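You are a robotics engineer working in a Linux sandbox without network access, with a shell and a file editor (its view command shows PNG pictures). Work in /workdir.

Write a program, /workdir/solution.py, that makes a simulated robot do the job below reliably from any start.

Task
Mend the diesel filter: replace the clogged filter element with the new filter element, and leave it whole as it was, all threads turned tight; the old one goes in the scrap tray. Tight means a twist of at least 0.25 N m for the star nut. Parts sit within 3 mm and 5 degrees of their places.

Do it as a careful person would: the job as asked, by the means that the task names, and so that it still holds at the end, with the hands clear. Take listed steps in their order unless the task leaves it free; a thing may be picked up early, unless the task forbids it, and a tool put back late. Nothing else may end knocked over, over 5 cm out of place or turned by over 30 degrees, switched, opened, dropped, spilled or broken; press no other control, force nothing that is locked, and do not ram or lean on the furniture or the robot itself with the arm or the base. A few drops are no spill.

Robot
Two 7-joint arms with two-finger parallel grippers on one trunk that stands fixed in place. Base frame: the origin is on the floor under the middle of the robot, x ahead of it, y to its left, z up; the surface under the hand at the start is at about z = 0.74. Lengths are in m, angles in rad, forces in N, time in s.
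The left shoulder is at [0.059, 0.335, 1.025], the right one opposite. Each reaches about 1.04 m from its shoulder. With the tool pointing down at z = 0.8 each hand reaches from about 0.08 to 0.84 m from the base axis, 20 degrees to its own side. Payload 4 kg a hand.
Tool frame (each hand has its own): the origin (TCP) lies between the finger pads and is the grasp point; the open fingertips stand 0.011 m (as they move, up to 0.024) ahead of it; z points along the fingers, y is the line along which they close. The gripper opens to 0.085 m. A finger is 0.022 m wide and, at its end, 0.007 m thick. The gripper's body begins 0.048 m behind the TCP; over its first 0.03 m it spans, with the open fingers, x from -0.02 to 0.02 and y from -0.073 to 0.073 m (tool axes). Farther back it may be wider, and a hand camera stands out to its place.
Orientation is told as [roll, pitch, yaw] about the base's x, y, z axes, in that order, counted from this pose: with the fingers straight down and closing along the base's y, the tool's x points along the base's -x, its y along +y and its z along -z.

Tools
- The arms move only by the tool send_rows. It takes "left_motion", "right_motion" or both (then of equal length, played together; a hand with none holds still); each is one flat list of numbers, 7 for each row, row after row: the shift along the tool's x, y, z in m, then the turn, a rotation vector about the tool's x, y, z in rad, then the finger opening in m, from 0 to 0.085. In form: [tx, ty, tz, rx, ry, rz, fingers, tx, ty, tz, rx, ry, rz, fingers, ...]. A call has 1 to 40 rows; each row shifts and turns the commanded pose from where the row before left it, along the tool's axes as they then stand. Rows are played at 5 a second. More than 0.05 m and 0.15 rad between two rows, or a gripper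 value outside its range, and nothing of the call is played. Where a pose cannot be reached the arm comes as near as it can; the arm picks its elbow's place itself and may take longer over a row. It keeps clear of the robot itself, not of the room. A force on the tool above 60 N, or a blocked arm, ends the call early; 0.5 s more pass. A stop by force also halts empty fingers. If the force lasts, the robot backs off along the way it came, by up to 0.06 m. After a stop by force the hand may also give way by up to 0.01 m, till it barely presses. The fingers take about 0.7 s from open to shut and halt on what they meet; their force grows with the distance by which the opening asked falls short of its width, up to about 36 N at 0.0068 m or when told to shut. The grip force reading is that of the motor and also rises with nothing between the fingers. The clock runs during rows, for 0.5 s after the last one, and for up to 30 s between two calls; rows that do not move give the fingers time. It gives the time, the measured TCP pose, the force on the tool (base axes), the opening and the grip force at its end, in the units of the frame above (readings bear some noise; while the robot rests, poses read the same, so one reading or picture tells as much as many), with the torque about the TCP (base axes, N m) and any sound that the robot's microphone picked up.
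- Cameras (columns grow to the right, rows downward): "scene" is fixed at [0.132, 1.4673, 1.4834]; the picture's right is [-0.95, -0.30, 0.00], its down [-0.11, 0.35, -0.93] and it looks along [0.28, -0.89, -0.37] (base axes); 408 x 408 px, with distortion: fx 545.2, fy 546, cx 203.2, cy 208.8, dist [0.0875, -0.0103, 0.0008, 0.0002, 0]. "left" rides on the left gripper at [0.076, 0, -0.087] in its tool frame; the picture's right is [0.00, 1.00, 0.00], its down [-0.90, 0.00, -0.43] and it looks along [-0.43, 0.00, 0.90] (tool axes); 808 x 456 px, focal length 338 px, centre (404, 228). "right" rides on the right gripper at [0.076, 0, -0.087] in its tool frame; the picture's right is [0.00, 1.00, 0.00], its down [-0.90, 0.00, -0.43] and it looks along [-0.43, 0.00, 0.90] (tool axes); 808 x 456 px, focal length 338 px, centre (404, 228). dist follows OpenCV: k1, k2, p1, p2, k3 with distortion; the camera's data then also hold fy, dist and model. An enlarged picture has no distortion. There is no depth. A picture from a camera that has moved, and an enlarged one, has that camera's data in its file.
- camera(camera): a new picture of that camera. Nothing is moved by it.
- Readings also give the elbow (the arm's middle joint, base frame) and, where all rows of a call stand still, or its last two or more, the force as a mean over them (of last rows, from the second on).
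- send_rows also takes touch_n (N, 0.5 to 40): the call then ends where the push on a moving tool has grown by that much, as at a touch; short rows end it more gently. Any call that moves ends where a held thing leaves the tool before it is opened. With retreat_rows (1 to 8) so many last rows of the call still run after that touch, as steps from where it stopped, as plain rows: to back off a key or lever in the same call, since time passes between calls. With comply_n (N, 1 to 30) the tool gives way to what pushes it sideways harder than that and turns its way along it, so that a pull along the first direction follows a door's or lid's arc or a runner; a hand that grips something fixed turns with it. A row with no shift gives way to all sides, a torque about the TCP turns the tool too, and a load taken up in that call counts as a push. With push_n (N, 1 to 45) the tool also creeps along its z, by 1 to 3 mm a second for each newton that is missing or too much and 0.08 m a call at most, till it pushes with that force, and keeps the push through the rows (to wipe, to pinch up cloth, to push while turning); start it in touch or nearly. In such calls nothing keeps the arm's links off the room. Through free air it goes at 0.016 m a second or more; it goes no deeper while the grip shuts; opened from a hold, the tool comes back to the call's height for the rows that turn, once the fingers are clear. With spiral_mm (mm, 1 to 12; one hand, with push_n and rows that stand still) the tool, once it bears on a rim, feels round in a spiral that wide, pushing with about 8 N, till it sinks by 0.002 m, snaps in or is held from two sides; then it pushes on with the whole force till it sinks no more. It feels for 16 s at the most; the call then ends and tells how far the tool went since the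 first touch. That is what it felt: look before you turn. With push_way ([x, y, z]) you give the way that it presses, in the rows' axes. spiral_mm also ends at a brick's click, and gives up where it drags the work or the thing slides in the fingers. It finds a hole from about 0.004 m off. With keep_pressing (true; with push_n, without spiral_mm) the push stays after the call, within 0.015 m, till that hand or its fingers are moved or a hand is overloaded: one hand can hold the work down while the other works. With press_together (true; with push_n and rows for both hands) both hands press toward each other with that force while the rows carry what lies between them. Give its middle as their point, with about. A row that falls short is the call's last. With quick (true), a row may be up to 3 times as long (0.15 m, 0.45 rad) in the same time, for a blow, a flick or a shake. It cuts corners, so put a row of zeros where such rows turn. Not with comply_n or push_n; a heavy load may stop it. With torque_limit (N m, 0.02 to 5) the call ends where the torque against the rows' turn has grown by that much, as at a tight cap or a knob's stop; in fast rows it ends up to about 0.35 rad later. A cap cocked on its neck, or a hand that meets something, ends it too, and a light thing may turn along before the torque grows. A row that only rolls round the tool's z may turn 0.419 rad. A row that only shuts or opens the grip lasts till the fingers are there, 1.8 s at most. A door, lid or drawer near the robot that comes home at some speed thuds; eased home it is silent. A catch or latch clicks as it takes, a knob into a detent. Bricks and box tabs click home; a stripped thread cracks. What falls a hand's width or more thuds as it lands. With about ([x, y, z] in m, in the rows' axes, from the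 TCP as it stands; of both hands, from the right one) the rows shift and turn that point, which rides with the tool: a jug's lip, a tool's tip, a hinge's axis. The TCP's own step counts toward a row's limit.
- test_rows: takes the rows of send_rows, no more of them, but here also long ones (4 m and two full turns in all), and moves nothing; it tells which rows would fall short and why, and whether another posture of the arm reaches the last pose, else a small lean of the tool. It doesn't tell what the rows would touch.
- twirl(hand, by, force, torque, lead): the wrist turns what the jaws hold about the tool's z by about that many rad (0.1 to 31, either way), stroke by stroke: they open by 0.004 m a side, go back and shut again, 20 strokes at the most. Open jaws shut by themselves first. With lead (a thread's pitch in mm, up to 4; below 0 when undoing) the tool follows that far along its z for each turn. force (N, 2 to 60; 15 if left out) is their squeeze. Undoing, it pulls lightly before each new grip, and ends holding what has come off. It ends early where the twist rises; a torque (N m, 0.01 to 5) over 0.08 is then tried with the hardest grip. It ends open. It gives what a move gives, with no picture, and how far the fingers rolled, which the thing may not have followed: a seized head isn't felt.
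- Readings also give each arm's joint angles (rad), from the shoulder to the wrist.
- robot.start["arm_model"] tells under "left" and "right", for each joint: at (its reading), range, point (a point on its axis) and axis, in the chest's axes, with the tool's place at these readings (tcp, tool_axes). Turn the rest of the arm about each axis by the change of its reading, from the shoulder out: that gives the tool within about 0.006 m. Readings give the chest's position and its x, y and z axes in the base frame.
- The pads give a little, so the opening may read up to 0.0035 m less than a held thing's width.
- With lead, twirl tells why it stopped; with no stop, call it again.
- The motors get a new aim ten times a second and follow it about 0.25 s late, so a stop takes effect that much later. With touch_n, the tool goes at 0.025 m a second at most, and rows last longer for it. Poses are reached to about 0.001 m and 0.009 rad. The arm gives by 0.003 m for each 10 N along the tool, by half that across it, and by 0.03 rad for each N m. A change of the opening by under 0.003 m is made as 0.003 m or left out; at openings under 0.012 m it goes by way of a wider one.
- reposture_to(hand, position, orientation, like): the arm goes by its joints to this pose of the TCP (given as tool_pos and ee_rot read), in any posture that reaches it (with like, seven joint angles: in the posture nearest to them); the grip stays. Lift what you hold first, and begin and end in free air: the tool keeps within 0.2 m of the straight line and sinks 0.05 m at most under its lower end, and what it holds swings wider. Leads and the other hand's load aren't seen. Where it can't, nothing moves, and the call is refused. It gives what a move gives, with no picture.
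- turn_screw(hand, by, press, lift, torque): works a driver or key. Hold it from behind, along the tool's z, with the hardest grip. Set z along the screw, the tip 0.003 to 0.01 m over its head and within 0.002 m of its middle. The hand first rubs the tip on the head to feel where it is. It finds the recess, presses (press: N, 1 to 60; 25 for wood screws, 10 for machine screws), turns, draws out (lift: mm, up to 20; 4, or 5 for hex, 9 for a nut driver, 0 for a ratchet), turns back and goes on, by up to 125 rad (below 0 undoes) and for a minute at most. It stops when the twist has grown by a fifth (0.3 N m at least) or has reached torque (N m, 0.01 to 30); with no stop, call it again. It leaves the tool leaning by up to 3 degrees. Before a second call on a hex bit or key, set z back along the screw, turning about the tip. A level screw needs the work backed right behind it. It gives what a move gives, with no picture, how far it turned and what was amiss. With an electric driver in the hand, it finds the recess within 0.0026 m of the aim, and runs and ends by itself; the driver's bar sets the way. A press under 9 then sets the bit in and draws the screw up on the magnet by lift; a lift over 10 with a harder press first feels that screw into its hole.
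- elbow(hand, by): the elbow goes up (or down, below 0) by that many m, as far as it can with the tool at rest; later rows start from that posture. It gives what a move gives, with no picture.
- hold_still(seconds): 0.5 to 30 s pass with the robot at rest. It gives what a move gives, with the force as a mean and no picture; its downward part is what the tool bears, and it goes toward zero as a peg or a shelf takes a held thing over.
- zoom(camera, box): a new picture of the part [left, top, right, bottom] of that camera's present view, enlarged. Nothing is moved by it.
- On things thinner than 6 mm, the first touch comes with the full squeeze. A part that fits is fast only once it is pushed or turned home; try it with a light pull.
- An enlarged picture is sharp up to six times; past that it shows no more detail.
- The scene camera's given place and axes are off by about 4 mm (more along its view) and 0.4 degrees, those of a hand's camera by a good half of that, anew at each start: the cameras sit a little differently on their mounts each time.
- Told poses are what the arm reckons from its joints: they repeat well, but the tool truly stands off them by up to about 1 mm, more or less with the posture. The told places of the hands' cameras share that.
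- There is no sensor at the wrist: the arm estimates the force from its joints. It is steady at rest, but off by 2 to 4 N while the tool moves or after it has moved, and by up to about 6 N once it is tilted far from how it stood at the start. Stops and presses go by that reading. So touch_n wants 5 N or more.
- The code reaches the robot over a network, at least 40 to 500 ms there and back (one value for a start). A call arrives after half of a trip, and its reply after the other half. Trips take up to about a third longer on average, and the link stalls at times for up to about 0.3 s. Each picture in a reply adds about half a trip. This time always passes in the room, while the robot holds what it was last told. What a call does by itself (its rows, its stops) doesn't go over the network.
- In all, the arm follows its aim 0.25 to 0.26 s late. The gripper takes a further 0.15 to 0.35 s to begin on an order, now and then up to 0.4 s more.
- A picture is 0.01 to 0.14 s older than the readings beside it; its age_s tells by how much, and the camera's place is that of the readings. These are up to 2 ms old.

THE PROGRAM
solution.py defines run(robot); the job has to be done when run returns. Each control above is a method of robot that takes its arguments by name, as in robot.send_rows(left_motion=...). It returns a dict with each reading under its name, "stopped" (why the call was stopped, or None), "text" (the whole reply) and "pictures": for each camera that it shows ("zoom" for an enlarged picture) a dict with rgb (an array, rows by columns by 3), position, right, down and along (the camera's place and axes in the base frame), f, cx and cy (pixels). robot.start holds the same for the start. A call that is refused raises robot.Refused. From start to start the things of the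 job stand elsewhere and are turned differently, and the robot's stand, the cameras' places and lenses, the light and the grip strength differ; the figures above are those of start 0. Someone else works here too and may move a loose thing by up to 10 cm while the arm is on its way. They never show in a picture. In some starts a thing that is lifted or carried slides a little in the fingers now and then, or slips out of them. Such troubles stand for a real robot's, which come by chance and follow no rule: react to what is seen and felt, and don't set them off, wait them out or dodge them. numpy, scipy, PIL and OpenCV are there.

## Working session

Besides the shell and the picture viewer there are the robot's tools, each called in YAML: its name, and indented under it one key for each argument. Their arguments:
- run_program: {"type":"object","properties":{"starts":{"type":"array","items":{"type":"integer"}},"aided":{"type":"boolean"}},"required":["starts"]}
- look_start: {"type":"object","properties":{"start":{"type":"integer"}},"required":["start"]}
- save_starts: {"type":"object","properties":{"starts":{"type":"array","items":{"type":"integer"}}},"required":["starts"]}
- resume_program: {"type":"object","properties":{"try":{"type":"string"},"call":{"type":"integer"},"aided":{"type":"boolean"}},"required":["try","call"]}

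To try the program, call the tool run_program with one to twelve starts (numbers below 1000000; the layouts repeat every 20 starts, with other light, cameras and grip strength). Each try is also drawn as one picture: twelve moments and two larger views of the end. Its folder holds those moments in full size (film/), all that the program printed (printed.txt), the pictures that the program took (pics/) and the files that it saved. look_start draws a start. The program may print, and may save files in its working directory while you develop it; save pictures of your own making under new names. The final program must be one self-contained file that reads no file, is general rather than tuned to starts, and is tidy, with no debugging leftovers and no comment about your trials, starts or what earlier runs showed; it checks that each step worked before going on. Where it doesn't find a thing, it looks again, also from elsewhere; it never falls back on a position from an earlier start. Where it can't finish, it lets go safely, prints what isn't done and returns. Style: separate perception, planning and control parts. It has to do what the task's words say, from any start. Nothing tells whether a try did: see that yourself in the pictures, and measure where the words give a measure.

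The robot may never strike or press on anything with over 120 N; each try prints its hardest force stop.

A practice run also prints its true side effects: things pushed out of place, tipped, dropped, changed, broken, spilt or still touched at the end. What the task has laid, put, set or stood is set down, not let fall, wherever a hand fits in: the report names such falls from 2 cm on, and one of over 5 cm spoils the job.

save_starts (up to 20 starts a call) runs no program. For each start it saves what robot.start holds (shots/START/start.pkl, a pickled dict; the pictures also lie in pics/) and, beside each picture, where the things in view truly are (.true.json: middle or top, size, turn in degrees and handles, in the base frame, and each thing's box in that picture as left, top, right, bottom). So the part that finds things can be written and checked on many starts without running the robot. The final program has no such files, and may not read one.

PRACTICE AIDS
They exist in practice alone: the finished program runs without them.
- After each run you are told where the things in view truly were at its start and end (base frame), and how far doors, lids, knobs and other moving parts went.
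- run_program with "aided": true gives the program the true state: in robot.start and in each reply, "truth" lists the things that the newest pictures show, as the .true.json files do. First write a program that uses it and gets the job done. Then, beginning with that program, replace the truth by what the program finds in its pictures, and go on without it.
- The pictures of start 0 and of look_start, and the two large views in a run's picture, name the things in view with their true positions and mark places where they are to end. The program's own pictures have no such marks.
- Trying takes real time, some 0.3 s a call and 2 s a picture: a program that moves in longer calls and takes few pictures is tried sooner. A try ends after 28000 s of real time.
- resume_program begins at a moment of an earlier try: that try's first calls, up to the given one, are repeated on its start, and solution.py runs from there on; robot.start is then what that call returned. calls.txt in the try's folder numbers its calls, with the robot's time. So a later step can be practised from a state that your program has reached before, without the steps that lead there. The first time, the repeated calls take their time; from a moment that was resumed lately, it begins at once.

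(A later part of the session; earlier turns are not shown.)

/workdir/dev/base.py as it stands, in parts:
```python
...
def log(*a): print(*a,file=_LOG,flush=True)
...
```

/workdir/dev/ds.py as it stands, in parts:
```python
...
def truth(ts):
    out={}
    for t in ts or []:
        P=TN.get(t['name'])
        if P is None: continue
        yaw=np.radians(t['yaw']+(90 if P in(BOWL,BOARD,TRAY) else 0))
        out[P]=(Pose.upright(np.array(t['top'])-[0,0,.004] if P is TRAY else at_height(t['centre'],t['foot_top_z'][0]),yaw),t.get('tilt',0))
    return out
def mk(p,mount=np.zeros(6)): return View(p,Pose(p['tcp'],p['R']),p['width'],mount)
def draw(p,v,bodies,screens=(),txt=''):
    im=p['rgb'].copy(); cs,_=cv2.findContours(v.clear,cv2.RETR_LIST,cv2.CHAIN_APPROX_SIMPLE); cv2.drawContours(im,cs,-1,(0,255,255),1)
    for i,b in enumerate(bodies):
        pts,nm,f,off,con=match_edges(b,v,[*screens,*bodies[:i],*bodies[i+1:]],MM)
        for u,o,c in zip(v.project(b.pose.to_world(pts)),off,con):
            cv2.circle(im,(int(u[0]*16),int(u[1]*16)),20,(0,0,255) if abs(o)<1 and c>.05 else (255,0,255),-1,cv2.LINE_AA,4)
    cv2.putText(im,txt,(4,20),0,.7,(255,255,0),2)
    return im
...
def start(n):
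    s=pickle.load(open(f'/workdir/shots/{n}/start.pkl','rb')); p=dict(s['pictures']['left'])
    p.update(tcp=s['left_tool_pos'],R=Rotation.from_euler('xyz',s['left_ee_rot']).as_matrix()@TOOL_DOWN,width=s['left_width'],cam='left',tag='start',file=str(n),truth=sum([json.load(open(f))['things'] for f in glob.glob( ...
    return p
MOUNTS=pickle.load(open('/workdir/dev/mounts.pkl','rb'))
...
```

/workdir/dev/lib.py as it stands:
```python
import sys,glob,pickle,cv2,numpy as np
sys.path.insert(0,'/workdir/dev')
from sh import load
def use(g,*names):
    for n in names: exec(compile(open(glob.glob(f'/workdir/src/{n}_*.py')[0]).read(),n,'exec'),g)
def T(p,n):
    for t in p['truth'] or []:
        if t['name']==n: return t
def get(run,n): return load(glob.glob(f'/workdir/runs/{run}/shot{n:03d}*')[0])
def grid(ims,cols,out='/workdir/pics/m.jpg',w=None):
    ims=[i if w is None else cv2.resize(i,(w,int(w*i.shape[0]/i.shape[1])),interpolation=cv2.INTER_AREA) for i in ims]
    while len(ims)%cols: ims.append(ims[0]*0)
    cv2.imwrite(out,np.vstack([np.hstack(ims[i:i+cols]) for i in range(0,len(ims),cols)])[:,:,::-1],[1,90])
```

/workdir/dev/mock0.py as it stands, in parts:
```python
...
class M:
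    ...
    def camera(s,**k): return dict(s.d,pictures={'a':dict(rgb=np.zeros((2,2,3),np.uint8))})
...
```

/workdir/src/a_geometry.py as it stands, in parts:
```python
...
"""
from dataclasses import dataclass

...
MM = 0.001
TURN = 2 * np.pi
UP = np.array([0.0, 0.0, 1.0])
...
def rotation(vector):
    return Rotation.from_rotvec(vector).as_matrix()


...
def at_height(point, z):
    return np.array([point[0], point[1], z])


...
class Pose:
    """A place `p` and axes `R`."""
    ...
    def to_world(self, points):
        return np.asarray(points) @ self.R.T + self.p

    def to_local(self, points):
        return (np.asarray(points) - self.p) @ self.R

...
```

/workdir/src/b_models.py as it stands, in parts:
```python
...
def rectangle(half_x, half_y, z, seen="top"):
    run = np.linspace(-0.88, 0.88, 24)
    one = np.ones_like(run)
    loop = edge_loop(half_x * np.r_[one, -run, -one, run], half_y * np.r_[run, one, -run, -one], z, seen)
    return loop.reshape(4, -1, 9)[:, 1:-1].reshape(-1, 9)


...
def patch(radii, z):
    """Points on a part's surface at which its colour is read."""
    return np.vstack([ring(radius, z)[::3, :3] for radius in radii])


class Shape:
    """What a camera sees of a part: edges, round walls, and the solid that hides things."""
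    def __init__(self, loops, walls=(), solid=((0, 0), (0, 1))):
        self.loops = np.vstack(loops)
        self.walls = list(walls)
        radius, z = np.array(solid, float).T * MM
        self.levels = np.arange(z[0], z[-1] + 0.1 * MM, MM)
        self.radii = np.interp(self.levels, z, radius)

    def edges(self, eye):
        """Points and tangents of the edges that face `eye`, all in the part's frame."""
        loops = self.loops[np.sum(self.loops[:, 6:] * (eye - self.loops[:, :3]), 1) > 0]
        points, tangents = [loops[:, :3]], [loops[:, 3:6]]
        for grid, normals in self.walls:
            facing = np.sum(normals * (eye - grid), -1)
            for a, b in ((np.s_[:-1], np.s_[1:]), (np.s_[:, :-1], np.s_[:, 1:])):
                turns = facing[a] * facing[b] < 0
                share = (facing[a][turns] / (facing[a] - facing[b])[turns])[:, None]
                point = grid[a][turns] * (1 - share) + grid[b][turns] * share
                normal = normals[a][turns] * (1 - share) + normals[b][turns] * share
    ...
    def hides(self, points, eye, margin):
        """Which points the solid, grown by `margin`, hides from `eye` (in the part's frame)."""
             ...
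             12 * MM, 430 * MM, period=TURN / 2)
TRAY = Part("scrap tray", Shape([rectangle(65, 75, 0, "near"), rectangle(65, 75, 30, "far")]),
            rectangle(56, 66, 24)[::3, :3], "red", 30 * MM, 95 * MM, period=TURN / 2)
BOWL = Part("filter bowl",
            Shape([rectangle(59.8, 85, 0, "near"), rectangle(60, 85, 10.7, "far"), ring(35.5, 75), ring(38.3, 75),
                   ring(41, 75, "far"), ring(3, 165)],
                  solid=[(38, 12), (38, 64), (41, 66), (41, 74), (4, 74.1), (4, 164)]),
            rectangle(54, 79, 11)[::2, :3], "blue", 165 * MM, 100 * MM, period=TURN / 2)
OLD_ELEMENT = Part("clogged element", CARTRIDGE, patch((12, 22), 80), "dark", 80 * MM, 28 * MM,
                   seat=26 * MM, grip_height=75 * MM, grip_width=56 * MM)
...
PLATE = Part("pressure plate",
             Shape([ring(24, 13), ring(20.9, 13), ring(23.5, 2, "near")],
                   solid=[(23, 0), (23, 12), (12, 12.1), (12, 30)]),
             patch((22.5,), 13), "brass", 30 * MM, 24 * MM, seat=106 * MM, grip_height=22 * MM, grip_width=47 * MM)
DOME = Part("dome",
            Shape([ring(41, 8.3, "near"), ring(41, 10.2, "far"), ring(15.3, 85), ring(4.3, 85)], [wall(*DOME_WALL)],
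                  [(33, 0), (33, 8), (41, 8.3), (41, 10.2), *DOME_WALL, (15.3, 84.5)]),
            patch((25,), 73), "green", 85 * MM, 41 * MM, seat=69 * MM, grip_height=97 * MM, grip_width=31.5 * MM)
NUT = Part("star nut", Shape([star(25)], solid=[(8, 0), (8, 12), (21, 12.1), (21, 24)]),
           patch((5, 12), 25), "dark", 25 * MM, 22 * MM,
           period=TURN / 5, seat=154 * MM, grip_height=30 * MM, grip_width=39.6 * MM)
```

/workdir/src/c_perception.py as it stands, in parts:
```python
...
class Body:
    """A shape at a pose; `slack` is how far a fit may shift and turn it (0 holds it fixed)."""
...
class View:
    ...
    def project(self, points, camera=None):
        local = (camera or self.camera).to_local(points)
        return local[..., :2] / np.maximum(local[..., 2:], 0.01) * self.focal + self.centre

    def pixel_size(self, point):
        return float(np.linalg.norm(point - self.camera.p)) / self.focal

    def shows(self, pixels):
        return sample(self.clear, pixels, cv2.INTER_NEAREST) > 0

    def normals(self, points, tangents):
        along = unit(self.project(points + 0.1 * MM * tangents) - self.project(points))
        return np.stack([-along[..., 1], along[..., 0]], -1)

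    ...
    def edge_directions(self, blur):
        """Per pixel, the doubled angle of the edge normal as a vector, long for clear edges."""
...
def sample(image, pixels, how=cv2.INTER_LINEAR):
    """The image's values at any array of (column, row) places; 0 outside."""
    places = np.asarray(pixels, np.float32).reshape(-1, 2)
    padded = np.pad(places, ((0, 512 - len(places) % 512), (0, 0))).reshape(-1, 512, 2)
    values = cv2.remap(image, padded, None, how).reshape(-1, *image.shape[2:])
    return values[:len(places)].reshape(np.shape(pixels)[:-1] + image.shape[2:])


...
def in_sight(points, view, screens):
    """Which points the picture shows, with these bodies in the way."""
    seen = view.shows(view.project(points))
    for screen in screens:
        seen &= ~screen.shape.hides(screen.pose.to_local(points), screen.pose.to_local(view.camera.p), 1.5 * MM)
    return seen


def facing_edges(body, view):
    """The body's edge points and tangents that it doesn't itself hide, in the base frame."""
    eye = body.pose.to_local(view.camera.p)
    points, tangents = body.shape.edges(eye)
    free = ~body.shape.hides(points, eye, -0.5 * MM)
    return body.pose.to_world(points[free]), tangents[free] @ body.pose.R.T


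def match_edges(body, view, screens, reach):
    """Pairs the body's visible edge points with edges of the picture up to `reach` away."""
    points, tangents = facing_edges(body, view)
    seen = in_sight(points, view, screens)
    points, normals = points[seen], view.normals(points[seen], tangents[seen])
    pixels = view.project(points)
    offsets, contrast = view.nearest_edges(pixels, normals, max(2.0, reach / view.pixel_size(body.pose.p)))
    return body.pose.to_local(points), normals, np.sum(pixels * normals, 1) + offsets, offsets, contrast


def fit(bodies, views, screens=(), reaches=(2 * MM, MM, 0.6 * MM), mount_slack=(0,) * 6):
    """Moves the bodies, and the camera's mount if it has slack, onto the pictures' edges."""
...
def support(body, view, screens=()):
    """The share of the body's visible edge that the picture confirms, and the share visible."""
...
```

View /workdir/pics/m.png

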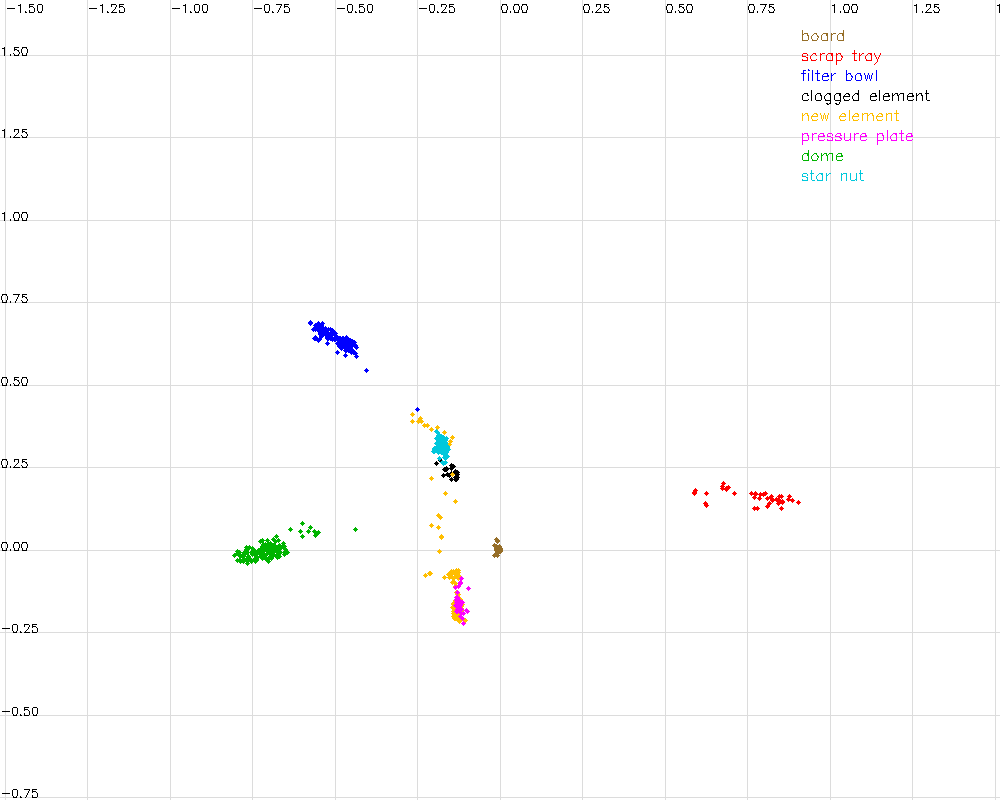

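```bash
cd /workdir; cat >> src/c_perception.py <<'E'
class Palette:
    """Tells the colours of the job apart by their tint against that of the wooden board."""

    RANGES = {"wood": (-0.08, 0.25, -0.25, 0.3), "brass": (-0.35, -0.06, -0.6, -0.03),
              "dark": (-0.3, -0.08, 0.14, 0.45), "green": (-2, -0.35, -0.4, 0.3),
              "blue": (-2, -0.3, 0.45, 2), "red": (0.4, 3, -0.2, 0.6)}

    def __init__(self):
        self.wood = np.array([0.2, -0.37])

    @staticmethod
    def tint(colours):
        return np.log((colours[..., ::2] + 4) / (colours[..., 1:2] + 4))

    def adapt(self, view, board):
        pixels = view.project(board.to_world(BOARD.patch))
        self.wood = np.median(self.tint(sample(view.rgb, pixels[view.shows(pixels)])), 0)

    def has(self, colour, view, points):
        """Which points have this colour in the picture. Brass also counts where it glares."""
        colours = sample(view.rgb, view.project(points))
        red, blue = np.moveaxis(self.tint(colours) - self.wood, -1, 0)
        low_red, high_red, low_blue, high_blue = self.RANGES[colour]
        within = (low_red < red) & (red < high_red) & (low_blue < blue) & (blue < high_blue)
        glare = colours[..., :2].min(-1) > 235
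        return within | glare if colour == "brass" else within & ~glare


class Finder:
    """Finds parts in one picture, in which the bodies `screens` may hide them."""

    def __init__(self, view, palette, screens=()):
        self.view, self.palette, self.screens = view, palette, list(screens)

    def locate(self, part, guess, radius, spread=0.0, ground=None, slack=None):
        """The part's pose within `radius` and `spread` (of yaw) of the guess, or None.

        With `ground`, the part stands at whatever height that function gives for its place.
        """
        slack = slack or (10 * MM, 10 * MM, MM, 0, 0, 0.2 if part.period else 0)
        best, best_merit = None, 0.0
        for pose in self._candidates(part, guess, radius, spread, ground, 3 if radius > 20 * MM else 1):
            body = Body(part.shape, pose, slack)
            fit([body], [self.view], self.screens)
            merit = self.merit(part, body.pose)
            if merit > best_merit:
                best, best_merit = body.pose, merit
        return best

    def merit(self, part, pose):
        """How well the picture confirms the part at this pose; 0 where it doesn't."""
        confirmed, visible = support(Body(part.shape, pose), self.view, self.screens)
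        points = pose.to_world(part.patch)
        points = points[in_sight(points, self.view, self.screens)]
        coloured = np.sum(self.palette.has(part.colour, self.view, points)) / max(len(points), 3)
        return confirmed * np.sqrt(visible) if confirmed > 0.45 and visible > 0.15 and coloured > 0.45 else 0.0

    def _candidates(self, part, guess, radius, spread, ground, count):
        """The best poses of a grid search by colour and edge direction, narrowed step by step."""
        pixel = self.view.pixel_size(guess.p)
        step = max(radius / 30, min(1.5 * pixel, radius / 4))
        run = np.arange(-round(radius / step), round(radius / step) + 1) * step
        cells = np.array([guess.p + (x, y, 0) for x in run for y in run if np.hypot(x, y) <= radius + step / 2])
        if ground:
            cells[:, 2] = ground(cells)
        turns = min(7, int(np.ceil(spread * part.radius / max(step, 2 * MM))))
        axes = [rotation(yaw * UP) @ guess.R for yaw in np.linspace(-spread, spread, 2 * turns + 1)]
        directions = self.view.edge_directions(max(step / pixel, 1.0))
        scores = np.array([self._scores(part, Pose(guess.p, R), cells, directions) for R in axes])
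        for _ in range(count):
            turn, cell = np.unravel_index(scores.argmax(), scores.shape)
            if scores[turn, cell] <= 0:
                return
            pose = Pose(cells[cell], axes[turn])
            scores[:, np.linalg.norm(cells - pose.p, axis=1) < max(3 * step, 10 * MM)] = 0
            if step > 1.6 * pixel:
                yield from self._candidates(part, pose, 3 * step, 1.2 * spread / max(turns, 1), ground, 1)
            else:
                yield pose

    def _scores(self, part, pose, cells, directions):
        view, shifts = self.view, (cells - pose.p)[:, None]
        patch_points = pose.to_world(part.patch[::1 + len(part.patch) // 24]) + shifts
        colour = np.mean(self.palette.has(part.colour, view, patch_points) & view.shows(view.project(patch_points)), 1)
        likely = colour > 0.5 * colour.max()
        points, tangents = facing_edges(Body(part.shape, pose), view)
        stride = 1 + len(points) // 100
        points = points[::stride] + shifts[likely]
        x, y = np.moveaxis(view.normals(points, tangents[::stride]), -1, 0)
        found = sample(directions, view.project(points))
        scores = np.zeros(len(cells))
        scores[likely] = np.mean(found[..., 0] * (x * x - y * y) + found[..., 1] * 2 * x * y, 1) + 0.15 * colour[likely]
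        return scores


E
cd dev; cat > t1.py <<'E'
from ds import *
import time
ims=[]
for n in range(20):
    p=start(n); v=mk(p); t=truth(p['truth']); pal=Palette(); t0=time.time(); out=[]; B=[]
    f=t[DOME][0].p; t.setdefault(BOARD,(Pose(at_height(f,.74)+[.07,0,0]),0)); t.setdefault(TRAY,(Pose(at_height(f,.752)+[0,-.265,0]),0))
    S=(10*MM,10*MM,4*MM,0,0,.2)
    def go(P,g,r,sp,scr=()):
        F=Finder(v,pal,scr); q=F.locate(P,g,r,sp,slack=S)
        out.append(P.name[:4]+' '+('NONE' if q is None else '%.0f %.0f %.0f m%.2f'%(*((q.p-t[P][0].p)*1e3),F.merit(P,q))))
        if q is not None: B.append(Body(P.shape,q))
        return q
    d=go(DOME,Pose([.5,.1,.821]),.45,0)
    if d is not None:
        b=go(BOWL,Pose(d.p-[0,0,.069]),.015,TURN/4,B[:])
        bo=go(BOARD,Pose(at_height(d.p,.74)),.15,0.05,B[:])
        if bo: pal.adapt(v,bo)
        go(TRAY,Pose([.5,-.1,.752]),.4,TURN/4); go(NEW_ELEMENT,Pose([.5,.1,.752]),.45,0)
    print(n,' | '.join(out),'%.1fs'%(time.time()-t0))
    if n in(0,4,10,12): ims.append(draw(p,v,B))
grid(ims,2)
E
python t1.py 2>&1 | tail -30 | cut -c1-200
```

```text
0 dome -7 -0 7 m0.51 | filt NONE | boar -5 -6 1 m0.73 | scra 0 -19 -8 m0.82 | new  -3 -5 1 m0.77 2.3s
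Traceback (most recent call last):
  File "/workdir/dev/t1.py", line 15, in <module>
    b=go(BOWL,Pose(d.p-[0,0,.069]),.015,TURN/4,B[:])
  File "/workdir/dev/t1.py", line 10, in go
    out.append(P.name[:4]+' '+('NONE' if q is None else '%.0f %.0f %.0f m%.2f'%(*((q.p-t[P][0].p)*1e3),F.merit(P,q))))
                                                                                       ~^^^
KeyError: <ds.Part object at 0x7f13b561e350>
```

View /workdir/pics/m.jpg

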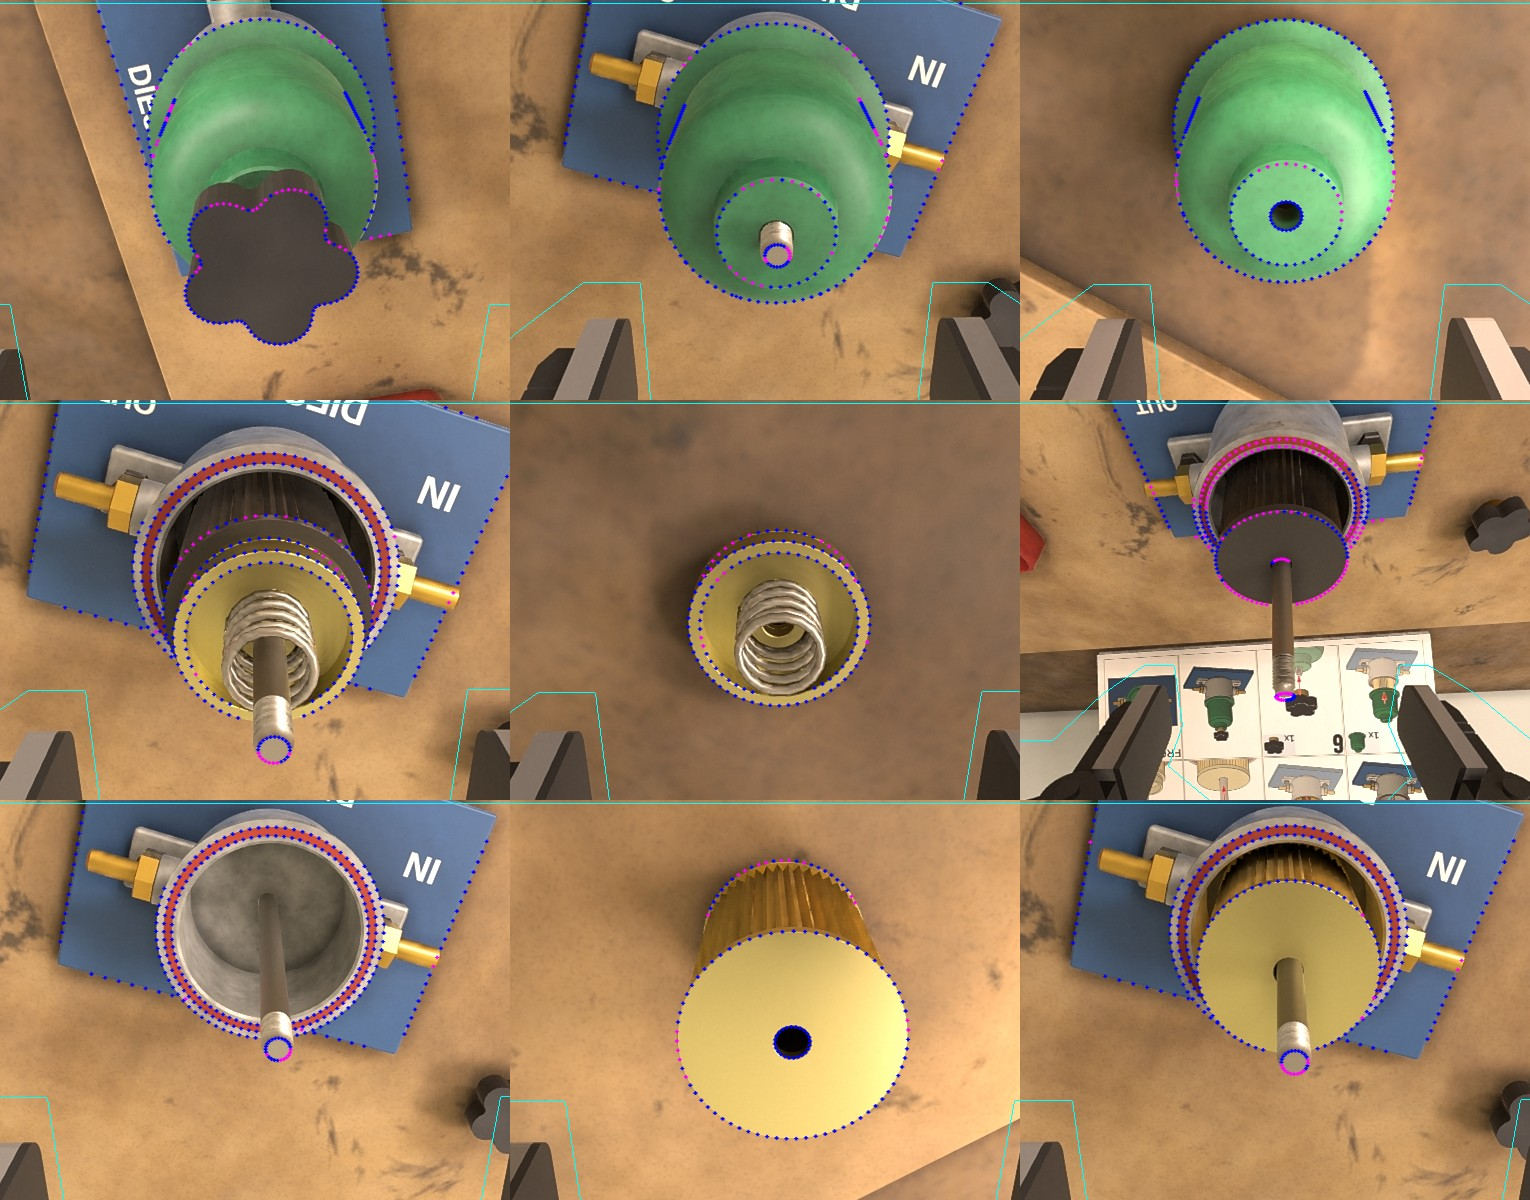

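```bash
cd /workdir; python - <<'E'
s=open('src/b_models.py').read()
s=s.replace('''        self.radii = np.interp(self.levels, z, radius)
''','''        self.radii = np.interp(self.levels, z, radius)

    def under(self, other, height, with_edges):
        """This shape with another standing in it on the same axis, `height` up."""
        lift = height * UP
        loops = [self.loops, other.loops + np.r_[lift, np.zeros(6)]] if with_edges else [self.loops]
        levels = np.arange(self.levels[0], max(self.levels[-1], other.levels[-1] + height) + 0.1 * MM, MM)
        radii = np.maximum(np.interp(levels, self.levels, self.radii, 0, 0),
                           np.interp(levels - height, other.levels, other.radii, 0, 0))
        return Shape(loops, self.walls + [(grid + lift, normals) for grid, normals in other.walls],
                     np.column_stack([radii, levels]) / MM)
''')
s=s.rstrip('\n')+'''


def assembly(mounted):
    """The bowl with these parts in place, as one part. The nut's turn is left open."""
    shape = BOWL.shape
    for part in mounted:
        shape = shape.under(part.shape, part.seat, with_edges=part is not NUT)
    return replace(BOWL, shape=shape, height=max([BOWL.height] + [part.seat + part.height for part in mounted]))


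'''
open('src/b_models.py','w').write(s)
s=open('src/a_geometry.py').read().replace('import dataclass','import dataclass, replace'); open('src/a_geometry.py','w').write(s)
s=open('src/c_perception.py').read()
s=s.replace('''        patch_points = pose.to_world(part.patch[::1 + len(part.patch) // 24]) + shifts
''','''        patch_points = facing_patch(part, pose, view)[::1 + len(part.patch) // 24] + shifts
''').replace('''        points = pose.to_world(part.patch)
        points = points[in_sight''','''        points = facing_patch(part, pose, self.view)
        points = points[in_sight''').replace('''def match_edges(''','''def facing_patch(part, pose, view):
    """The points for reading the part's colour that it doesn't itself hide, in the base frame."""
    return pose.to_world(part.patch[~part.shape.hides(part.patch, pose.to_local(view.camera.p), -3 * MM)])


def match_edges(''')
open('src/c_perception.py','w').write(s)
s=open('dev/t1.py').read()
a=s.index("    d=go(DOME"); b=s.index("        bo=go(")
s=s[:a]+"    A=assembly([OLD_ELEMENT,PLATE,DOME,NUT]); t[A]=(Pose(at_height(f,.752)),0); d=go(A,Pose([.5,.1,.752]),.45,TURN/4)\n    if d is not None:\n"+s[b:]
open('dev/t1.py','w').write(s)
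E
cd dev; python t1.py 2>&1 | tail -30 | cut -c1-200
```

```text
0 filt -2 -7 -2 m0.75 | boar -5 -6 1 m0.73 | scra 0 -19 -8 m0.82 | new  -3 -5 1 m0.77 3.0s
1 filt -3 -1 -2 m0.92 | boar -4 -2 -1 m0.90 | scra 1 -10 -10 m0.81 | new  -4 -1 -1 m0.72 2.9s
2 filt 4 -1 -7 m0.83 | boar 3 1 -6 m0.90 | scra -16 4 5 m0.78 | new  1 -1 -1 m0.71 3.2s
3 filt -1 -0 -3 m0.93 | boar -2 -1 -3 m0.88 | scra 5 -8 -12 m0.89 | new  -3 -1 -0 m0.76 2.9s
4 filt 4 1 -5 m0.80 | boar -1 5 -0 m0.74 | scra 8 1 -4 m0.67 | new  1 3 -2 m0.65 2.8s
5 filt 1 -2 -6 m0.84 | boar -1 -1 -3 m0.89 | scra 1 -27 -4 m0.72 | new  -2 -1 1 m0.73 2.8s
6 filt -0 -2 -5 m0.87 | boar -2 -2 -4 m0.92 | scra 0 -27 -4 m0.84 | new  -2 -2 -3 m0.58 3.1s
7 filt -0 -2 -3 m0.71 | boar -2 -0 -2 m0.83 | scra 7 -12 -13 m0.93 | new  -4 -0 1 m0.87 2.9s
8 filt -0 -1 -6 m0.93 | boar -2 -1 -5 m0.89 | scra 4 -9 -15 m0.95 | new  -3 -2 -3 m0.65 2.8s
9 filt 5 -0 -9 m0.64 | boar 2 2 -7 m0.82 | scra -17 18 3 m0.77 | new  0 1 -2 m0.53 3.0s
10 filt -0 2 -5 m0.81 | boar -4 6 -2 m0.72 | scra -8 10 1 m0.77 | new  -3 2 0 m0.83 3.5s
11 filt 3 -0 -4 m0.69 | boar 0 -41 -2 m0.51 | scra 2 -29 -7 m0.75 | new  -0 1 -0 m0.63 2.8s
12 filt 3 -3 -3 m0.78 | boar -1 -1 1 m0.76 | scra 8 -7 -5 m0.71 | new  NONE 2.9s
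13 filt 0 -4 -0 m0.74 | boar -3 -4 4 m0.75 | scra -0 -12 -2 m0.73 | new  -2 -1 3 m0.68 3.4s
14 filt 3 1 -0 m0.71 | boar 1 3 2 m0.83 | scra 8 -11 -9 m0.95 | new  1 3 1 m0.79 3.3s
15 filt -2 -4 -5 m0.86 | boar -4 -1 -4 m0.94 | scra 0 -13 -14 m0.98 | new  -5 -2 1 m0.78 3.1s
16 filt -0 -2 -9 m0.87 | boar -2 -1 -8 m0.88 | scra -9 6 -1 m0.79 | new  -4 -3 -1 m0.75 3.0s
17 filt 0 1 -3 m0.94 | boar -0 2 -3 m0.90 | scra 4 -9 -14 m0.94 | new  NONE 3.2s
18 filt 2 2 -6 m0.79 | boar -3 9 -3 m0.67 | scra -5 11 -1 m0.61 | new  -1 2 -2 m0.77 3.0s
19 filt -3 2 -1 m0.81 | boar -6 3 1 m0.89 | scra -0 -8 -9 m0.98 | new  -5 3 1 m0.65 2.9s
```

```bash
cd /workdir/dev; cat > t2.py <<'E'
from ds import *
ims=[]
for run,n in (('010_start0',1),('010_start14',25),('010_start14',13),('010_start12',31)):
    p=get(run,n); v=mk(p,MOUNTS[run] if p['cam']=='left' else np.zeros(6)); t=truth(p['truth']); print([x for x in p['truth'] if 'scrap' in x['name']])
    q=t[TRAY][0]; im=draw(p,v,[Body(TRAY.shape,q)]); c=v.project(q.p); x,y=int(np.clip(c[0]-170,0,468)),int(np.clip(c[1]-130,0,200)); ims.append(cv2.resize(im[y:y+256,x:x+340],(680,512)))
for n in (12,17):
    p=start(n); v=mk(p); t=truth(p['truth']); q=t[NEW_ELEMENT][0]; im=draw(p,v,[Body(CARTRIDGE,q)]); c=v.project(q.p); x,y=int(c[0]-85),int(c[1]-50); ims.append(cv2.resize(im[y:y+128,x:x+170],(680,512)))
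grid(ims,3,w=560)
E
python t2.py
```

```text
[{'name': 'filter scrap', 'top': [0.585, -0.195, 0.756], 'size': [0.144, 0.124], 'yaw': -90.0}]
[{'name': 'filter scrap', 'top': [0.585, -0.295, 0.756], 'size': [0.144, 0.124], 'yaw': -90.0}, {'name': 'scrap tray', 'centre': [0.585, -0.295, 0.767], 'size': [0.15, 0.13, 0.03], 'yaw': -90.0, 'tilt': 0, 'foot_top_z': [0.752, 0.782]}]
[{'name': 'filter scrap', 'top': [0.585, -0.295, 0.756], 'size': [0.144, 0.124], 'yaw': -90.0}, {'name': 'scrap tray', 'centre': [0.585, -0.295, 0.767], 'size': [0.15, 0.13, 0.03], 'yaw': -90.0, 'tilt': 0, 'foot_top_z': [0.752, 0.782]}]
[{'name': 'filter scrap', 'top': [0.635, -0.245, 0.756], 'size': [0.144, 0.124], 'yaw': -90.0}, {'name': 'scrap tray', 'centre': [0.635, -0.245, 0.767], 'size': [0.15, 0.13, 0.03], 'yaw': -90.0, 'tilt': 0, 'foot_top_z': [0.752, 0.782]}]
```

View /workdir/pics/m.jpg

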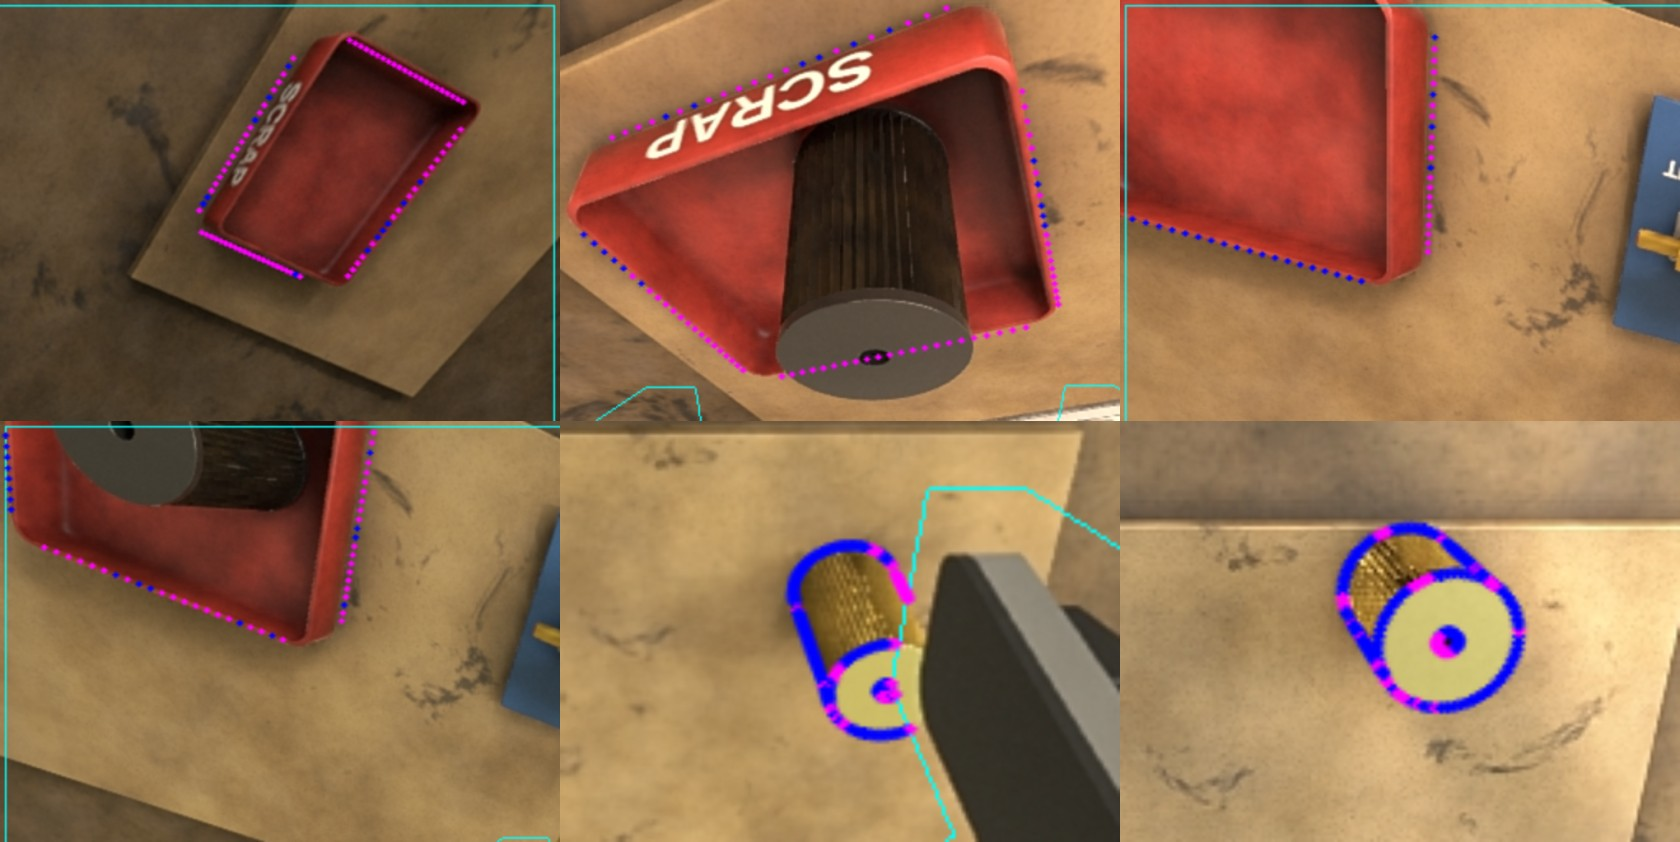

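```bash
cd /workdir; python - <<'E'
s=open('src/c_perception.py').read()
a=s.index('    def has(self'); b=s.index('class Finder')
s=s[:a]+'''    def mask(self, colour, view):
        """Where the picture has this colour. Brass also counts where it glares."""
        red, blue = np.moveaxis(self.tint(view.rgb) - self.wood, -1, 0)
        low_red, high_red, low_blue, high_blue = self.RANGES[colour]
        within = (low_red < red) & (red < high_red) & (low_blue < blue) & (blue < high_blue)
        glare = view.rgb[..., :2].min(-1) > 235
        return np.float32(within | glare if colour == "brass" else within & ~glare) * view.clear


'''+s[b:]
s=s.replace('''        self.view, self.palette, self.screens = view, palette, list(screens)
''','''        self.view, self.screens = view, list(screens)
        self.mask = cache(lambda colour: palette.mask(colour, view))
        self.directions = cache(view.edge_directions)
''')
s=s.replace("np.sum(self.palette.has(part.colour, self.view, points))","np.sum(sample(self.mask(part.colour), self.view.project(points)))")
s=s.replace("np.mean(self.palette.has(part.colour, view, patch_points) & view.shows(view.project(patch_points)), 1)","sample(self.mask(part.colour), view.project(patch_points)).mean(1)")
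s=s.replace("step = max(radius / 30, min(1.5 * pixel, radius / 4))","step = max(min(radius / 20, part.radius / 8), min(1.5 * pixel, radius / 4))")
s=s.replace('''        cells = np.array([guess.p + (x, y, 0) for x in run for y in run if np.hypot(x, y) <= radius + step / 2])
''','''        x, y = np.meshgrid(run, run)
        cells = guess.p + np.dstack([x, y, 0 * x])[np.hypot(x, y) <= radius + step / 2]
''')
s=s.replace("self.view.edge_directions(max(step / pixel, 1.0))","self.directions(max(round(step / pixel), 1))")
s=s.replace("            scores[:, np.linalg","            scores[max(turn - 2, 0):turn + 3, np.linalg").replace("3 if radius > 20 * MM else 1","4 if radius > 20 * MM else 1")
s=s.replace("likely = colour > 0.5 * colour.max()","likely = colour > min(0.4, 0.6 * colour.max())")
open('src/c_perception.py','w').write(s)
s=open('src/a_geometry.py').read().replace('import dataclass, replace','import dataclass, replace\nfrom functools import cache'); open('src/a_geometry.py','w').write(s)
s=open('src/b_models.py').read().replace('rectangle(65, 75, 0, "near")','rectangle(64, 74, 2, "near")').replace('rectangle(65, 75, 30, "far")','rectangle(65, 75, 29, "far")'); open('src/b_models.py','w').write(s)
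E
cd dev; python t1.py 2>&1 | tail -30 | cut -c1-200
```

```text
0 filt -2 -7 -2 m0.75 | boar -5 -6 1 m0.75 | scra -2 -12 -4 m0.82 | new  -3 -5 1 m0.76 2.8s
1 filt -3 -1 -2 m0.93 | boar -4 -2 -1 m0.90 | scra -2 -5 -4 m0.90 | new  -4 -1 -1 m0.72 2.4s
2 filt 4 -1 -7 m0.84 | boar 2 1 -5 m0.90 | scra 5 -4 -10 m0.99 | new  1 -1 -1 m0.71 2.4s
3 filt -1 -0 -3 m0.93 | boar -2 -1 -3 m0.88 | scra 1 -3 -5 m0.92 | new  -3 -1 -1 m0.77 2.3s
4 filt 4 1 -5 m0.80 | boar -1 5 -0 m0.74 | scra 4 1 -3 m0.73 | new  1 3 -2 m0.66 1.9s
5 filt 0 -1 -5 m0.85 | boar -1 -1 -3 m0.89 | scra -1 -4 -6 m0.93 | new  -2 -1 1 m0.73 2.4s
6 filt -0 -2 -5 m0.88 | boar -2 -2 -4 m0.92 | scra -1 -2 -4 m0.99 | new  -2 -2 -3 m0.58 2.5s
7 filt -0 -2 -3 m0.70 | boar -2 -0 -2 m0.83 | scra 1 -5 -6 m0.94 | new  -3 -0 0 m0.87 2.1s
8 filt -0 -1 -7 m0.92 | boar -2 -1 -5 m0.89 | scra 0 -4 -8 m0.96 | new  -3 -2 -3 m0.64 2.4s
9 filt 5 -0 -9 m0.64 | boar 2 1 -4 m0.73 | scra -20 26 8 m0.77 | new  0 1 -2 m0.54 2.4s
10 filt -0 2 -5 m0.82 | boar -4 6 -2 m0.72 | scra 0 -1 -7 m0.99 | new  -3 2 0 m0.83 2.6s
11 filt 3 -0 -4 m0.69 | boar 1 1 -2 m0.79 | scra 2 -3 -6 m0.87 | new  0 1 -0 m0.63 2.4s
12 filt 3 -3 -3 m0.78 | boar -1 -1 1 m0.76 | scra 3 -5 -2 m0.78 | new  0 -1 -1 m0.63 2.3s
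13 filt 0 -4 -0 m0.74 | boar -3 -4 4 m0.77 | scra -2 -9 -2 m0.77 | new  -2 -1 3 m0.67 2.6s
14 filt 3 1 -0 m0.72 | boar 1 3 2 m0.83 | scra 4 -2 -2 m0.97 | new  1 3 1 m0.79 2.5s
15 filt -2 -4 -5 m0.87 | boar -4 -1 -4 m0.94 | scra -3 -6 -8 m0.98 | new  -5 -2 1 m0.78 2.3s
16 filt -0 -2 -9 m0.88 | boar -2 -1 -8 m0.88 | scra -1 -4 -9 m0.92 | new  -4 -3 -1 m0.76 2.5s
17 filt 0 1 -3 m0.93 | boar -0 2 -3 m0.92 | scra 1 -2 -7 m0.95 | new  -1 1 -1 m0.86 2.5s
18 filt 2 2 -6 m0.79 | boar 1 4 -7 m0.89 | scra 4 -1 -10 m0.91 | new  -1 2 -2 m0.77 2.7s
19 filt -3 2 -1 m0.80 | boar -6 3 1 m0.89 | scra -4 1 -1 m0.99 | new  -5 3 1 m0.65 2.5s
```

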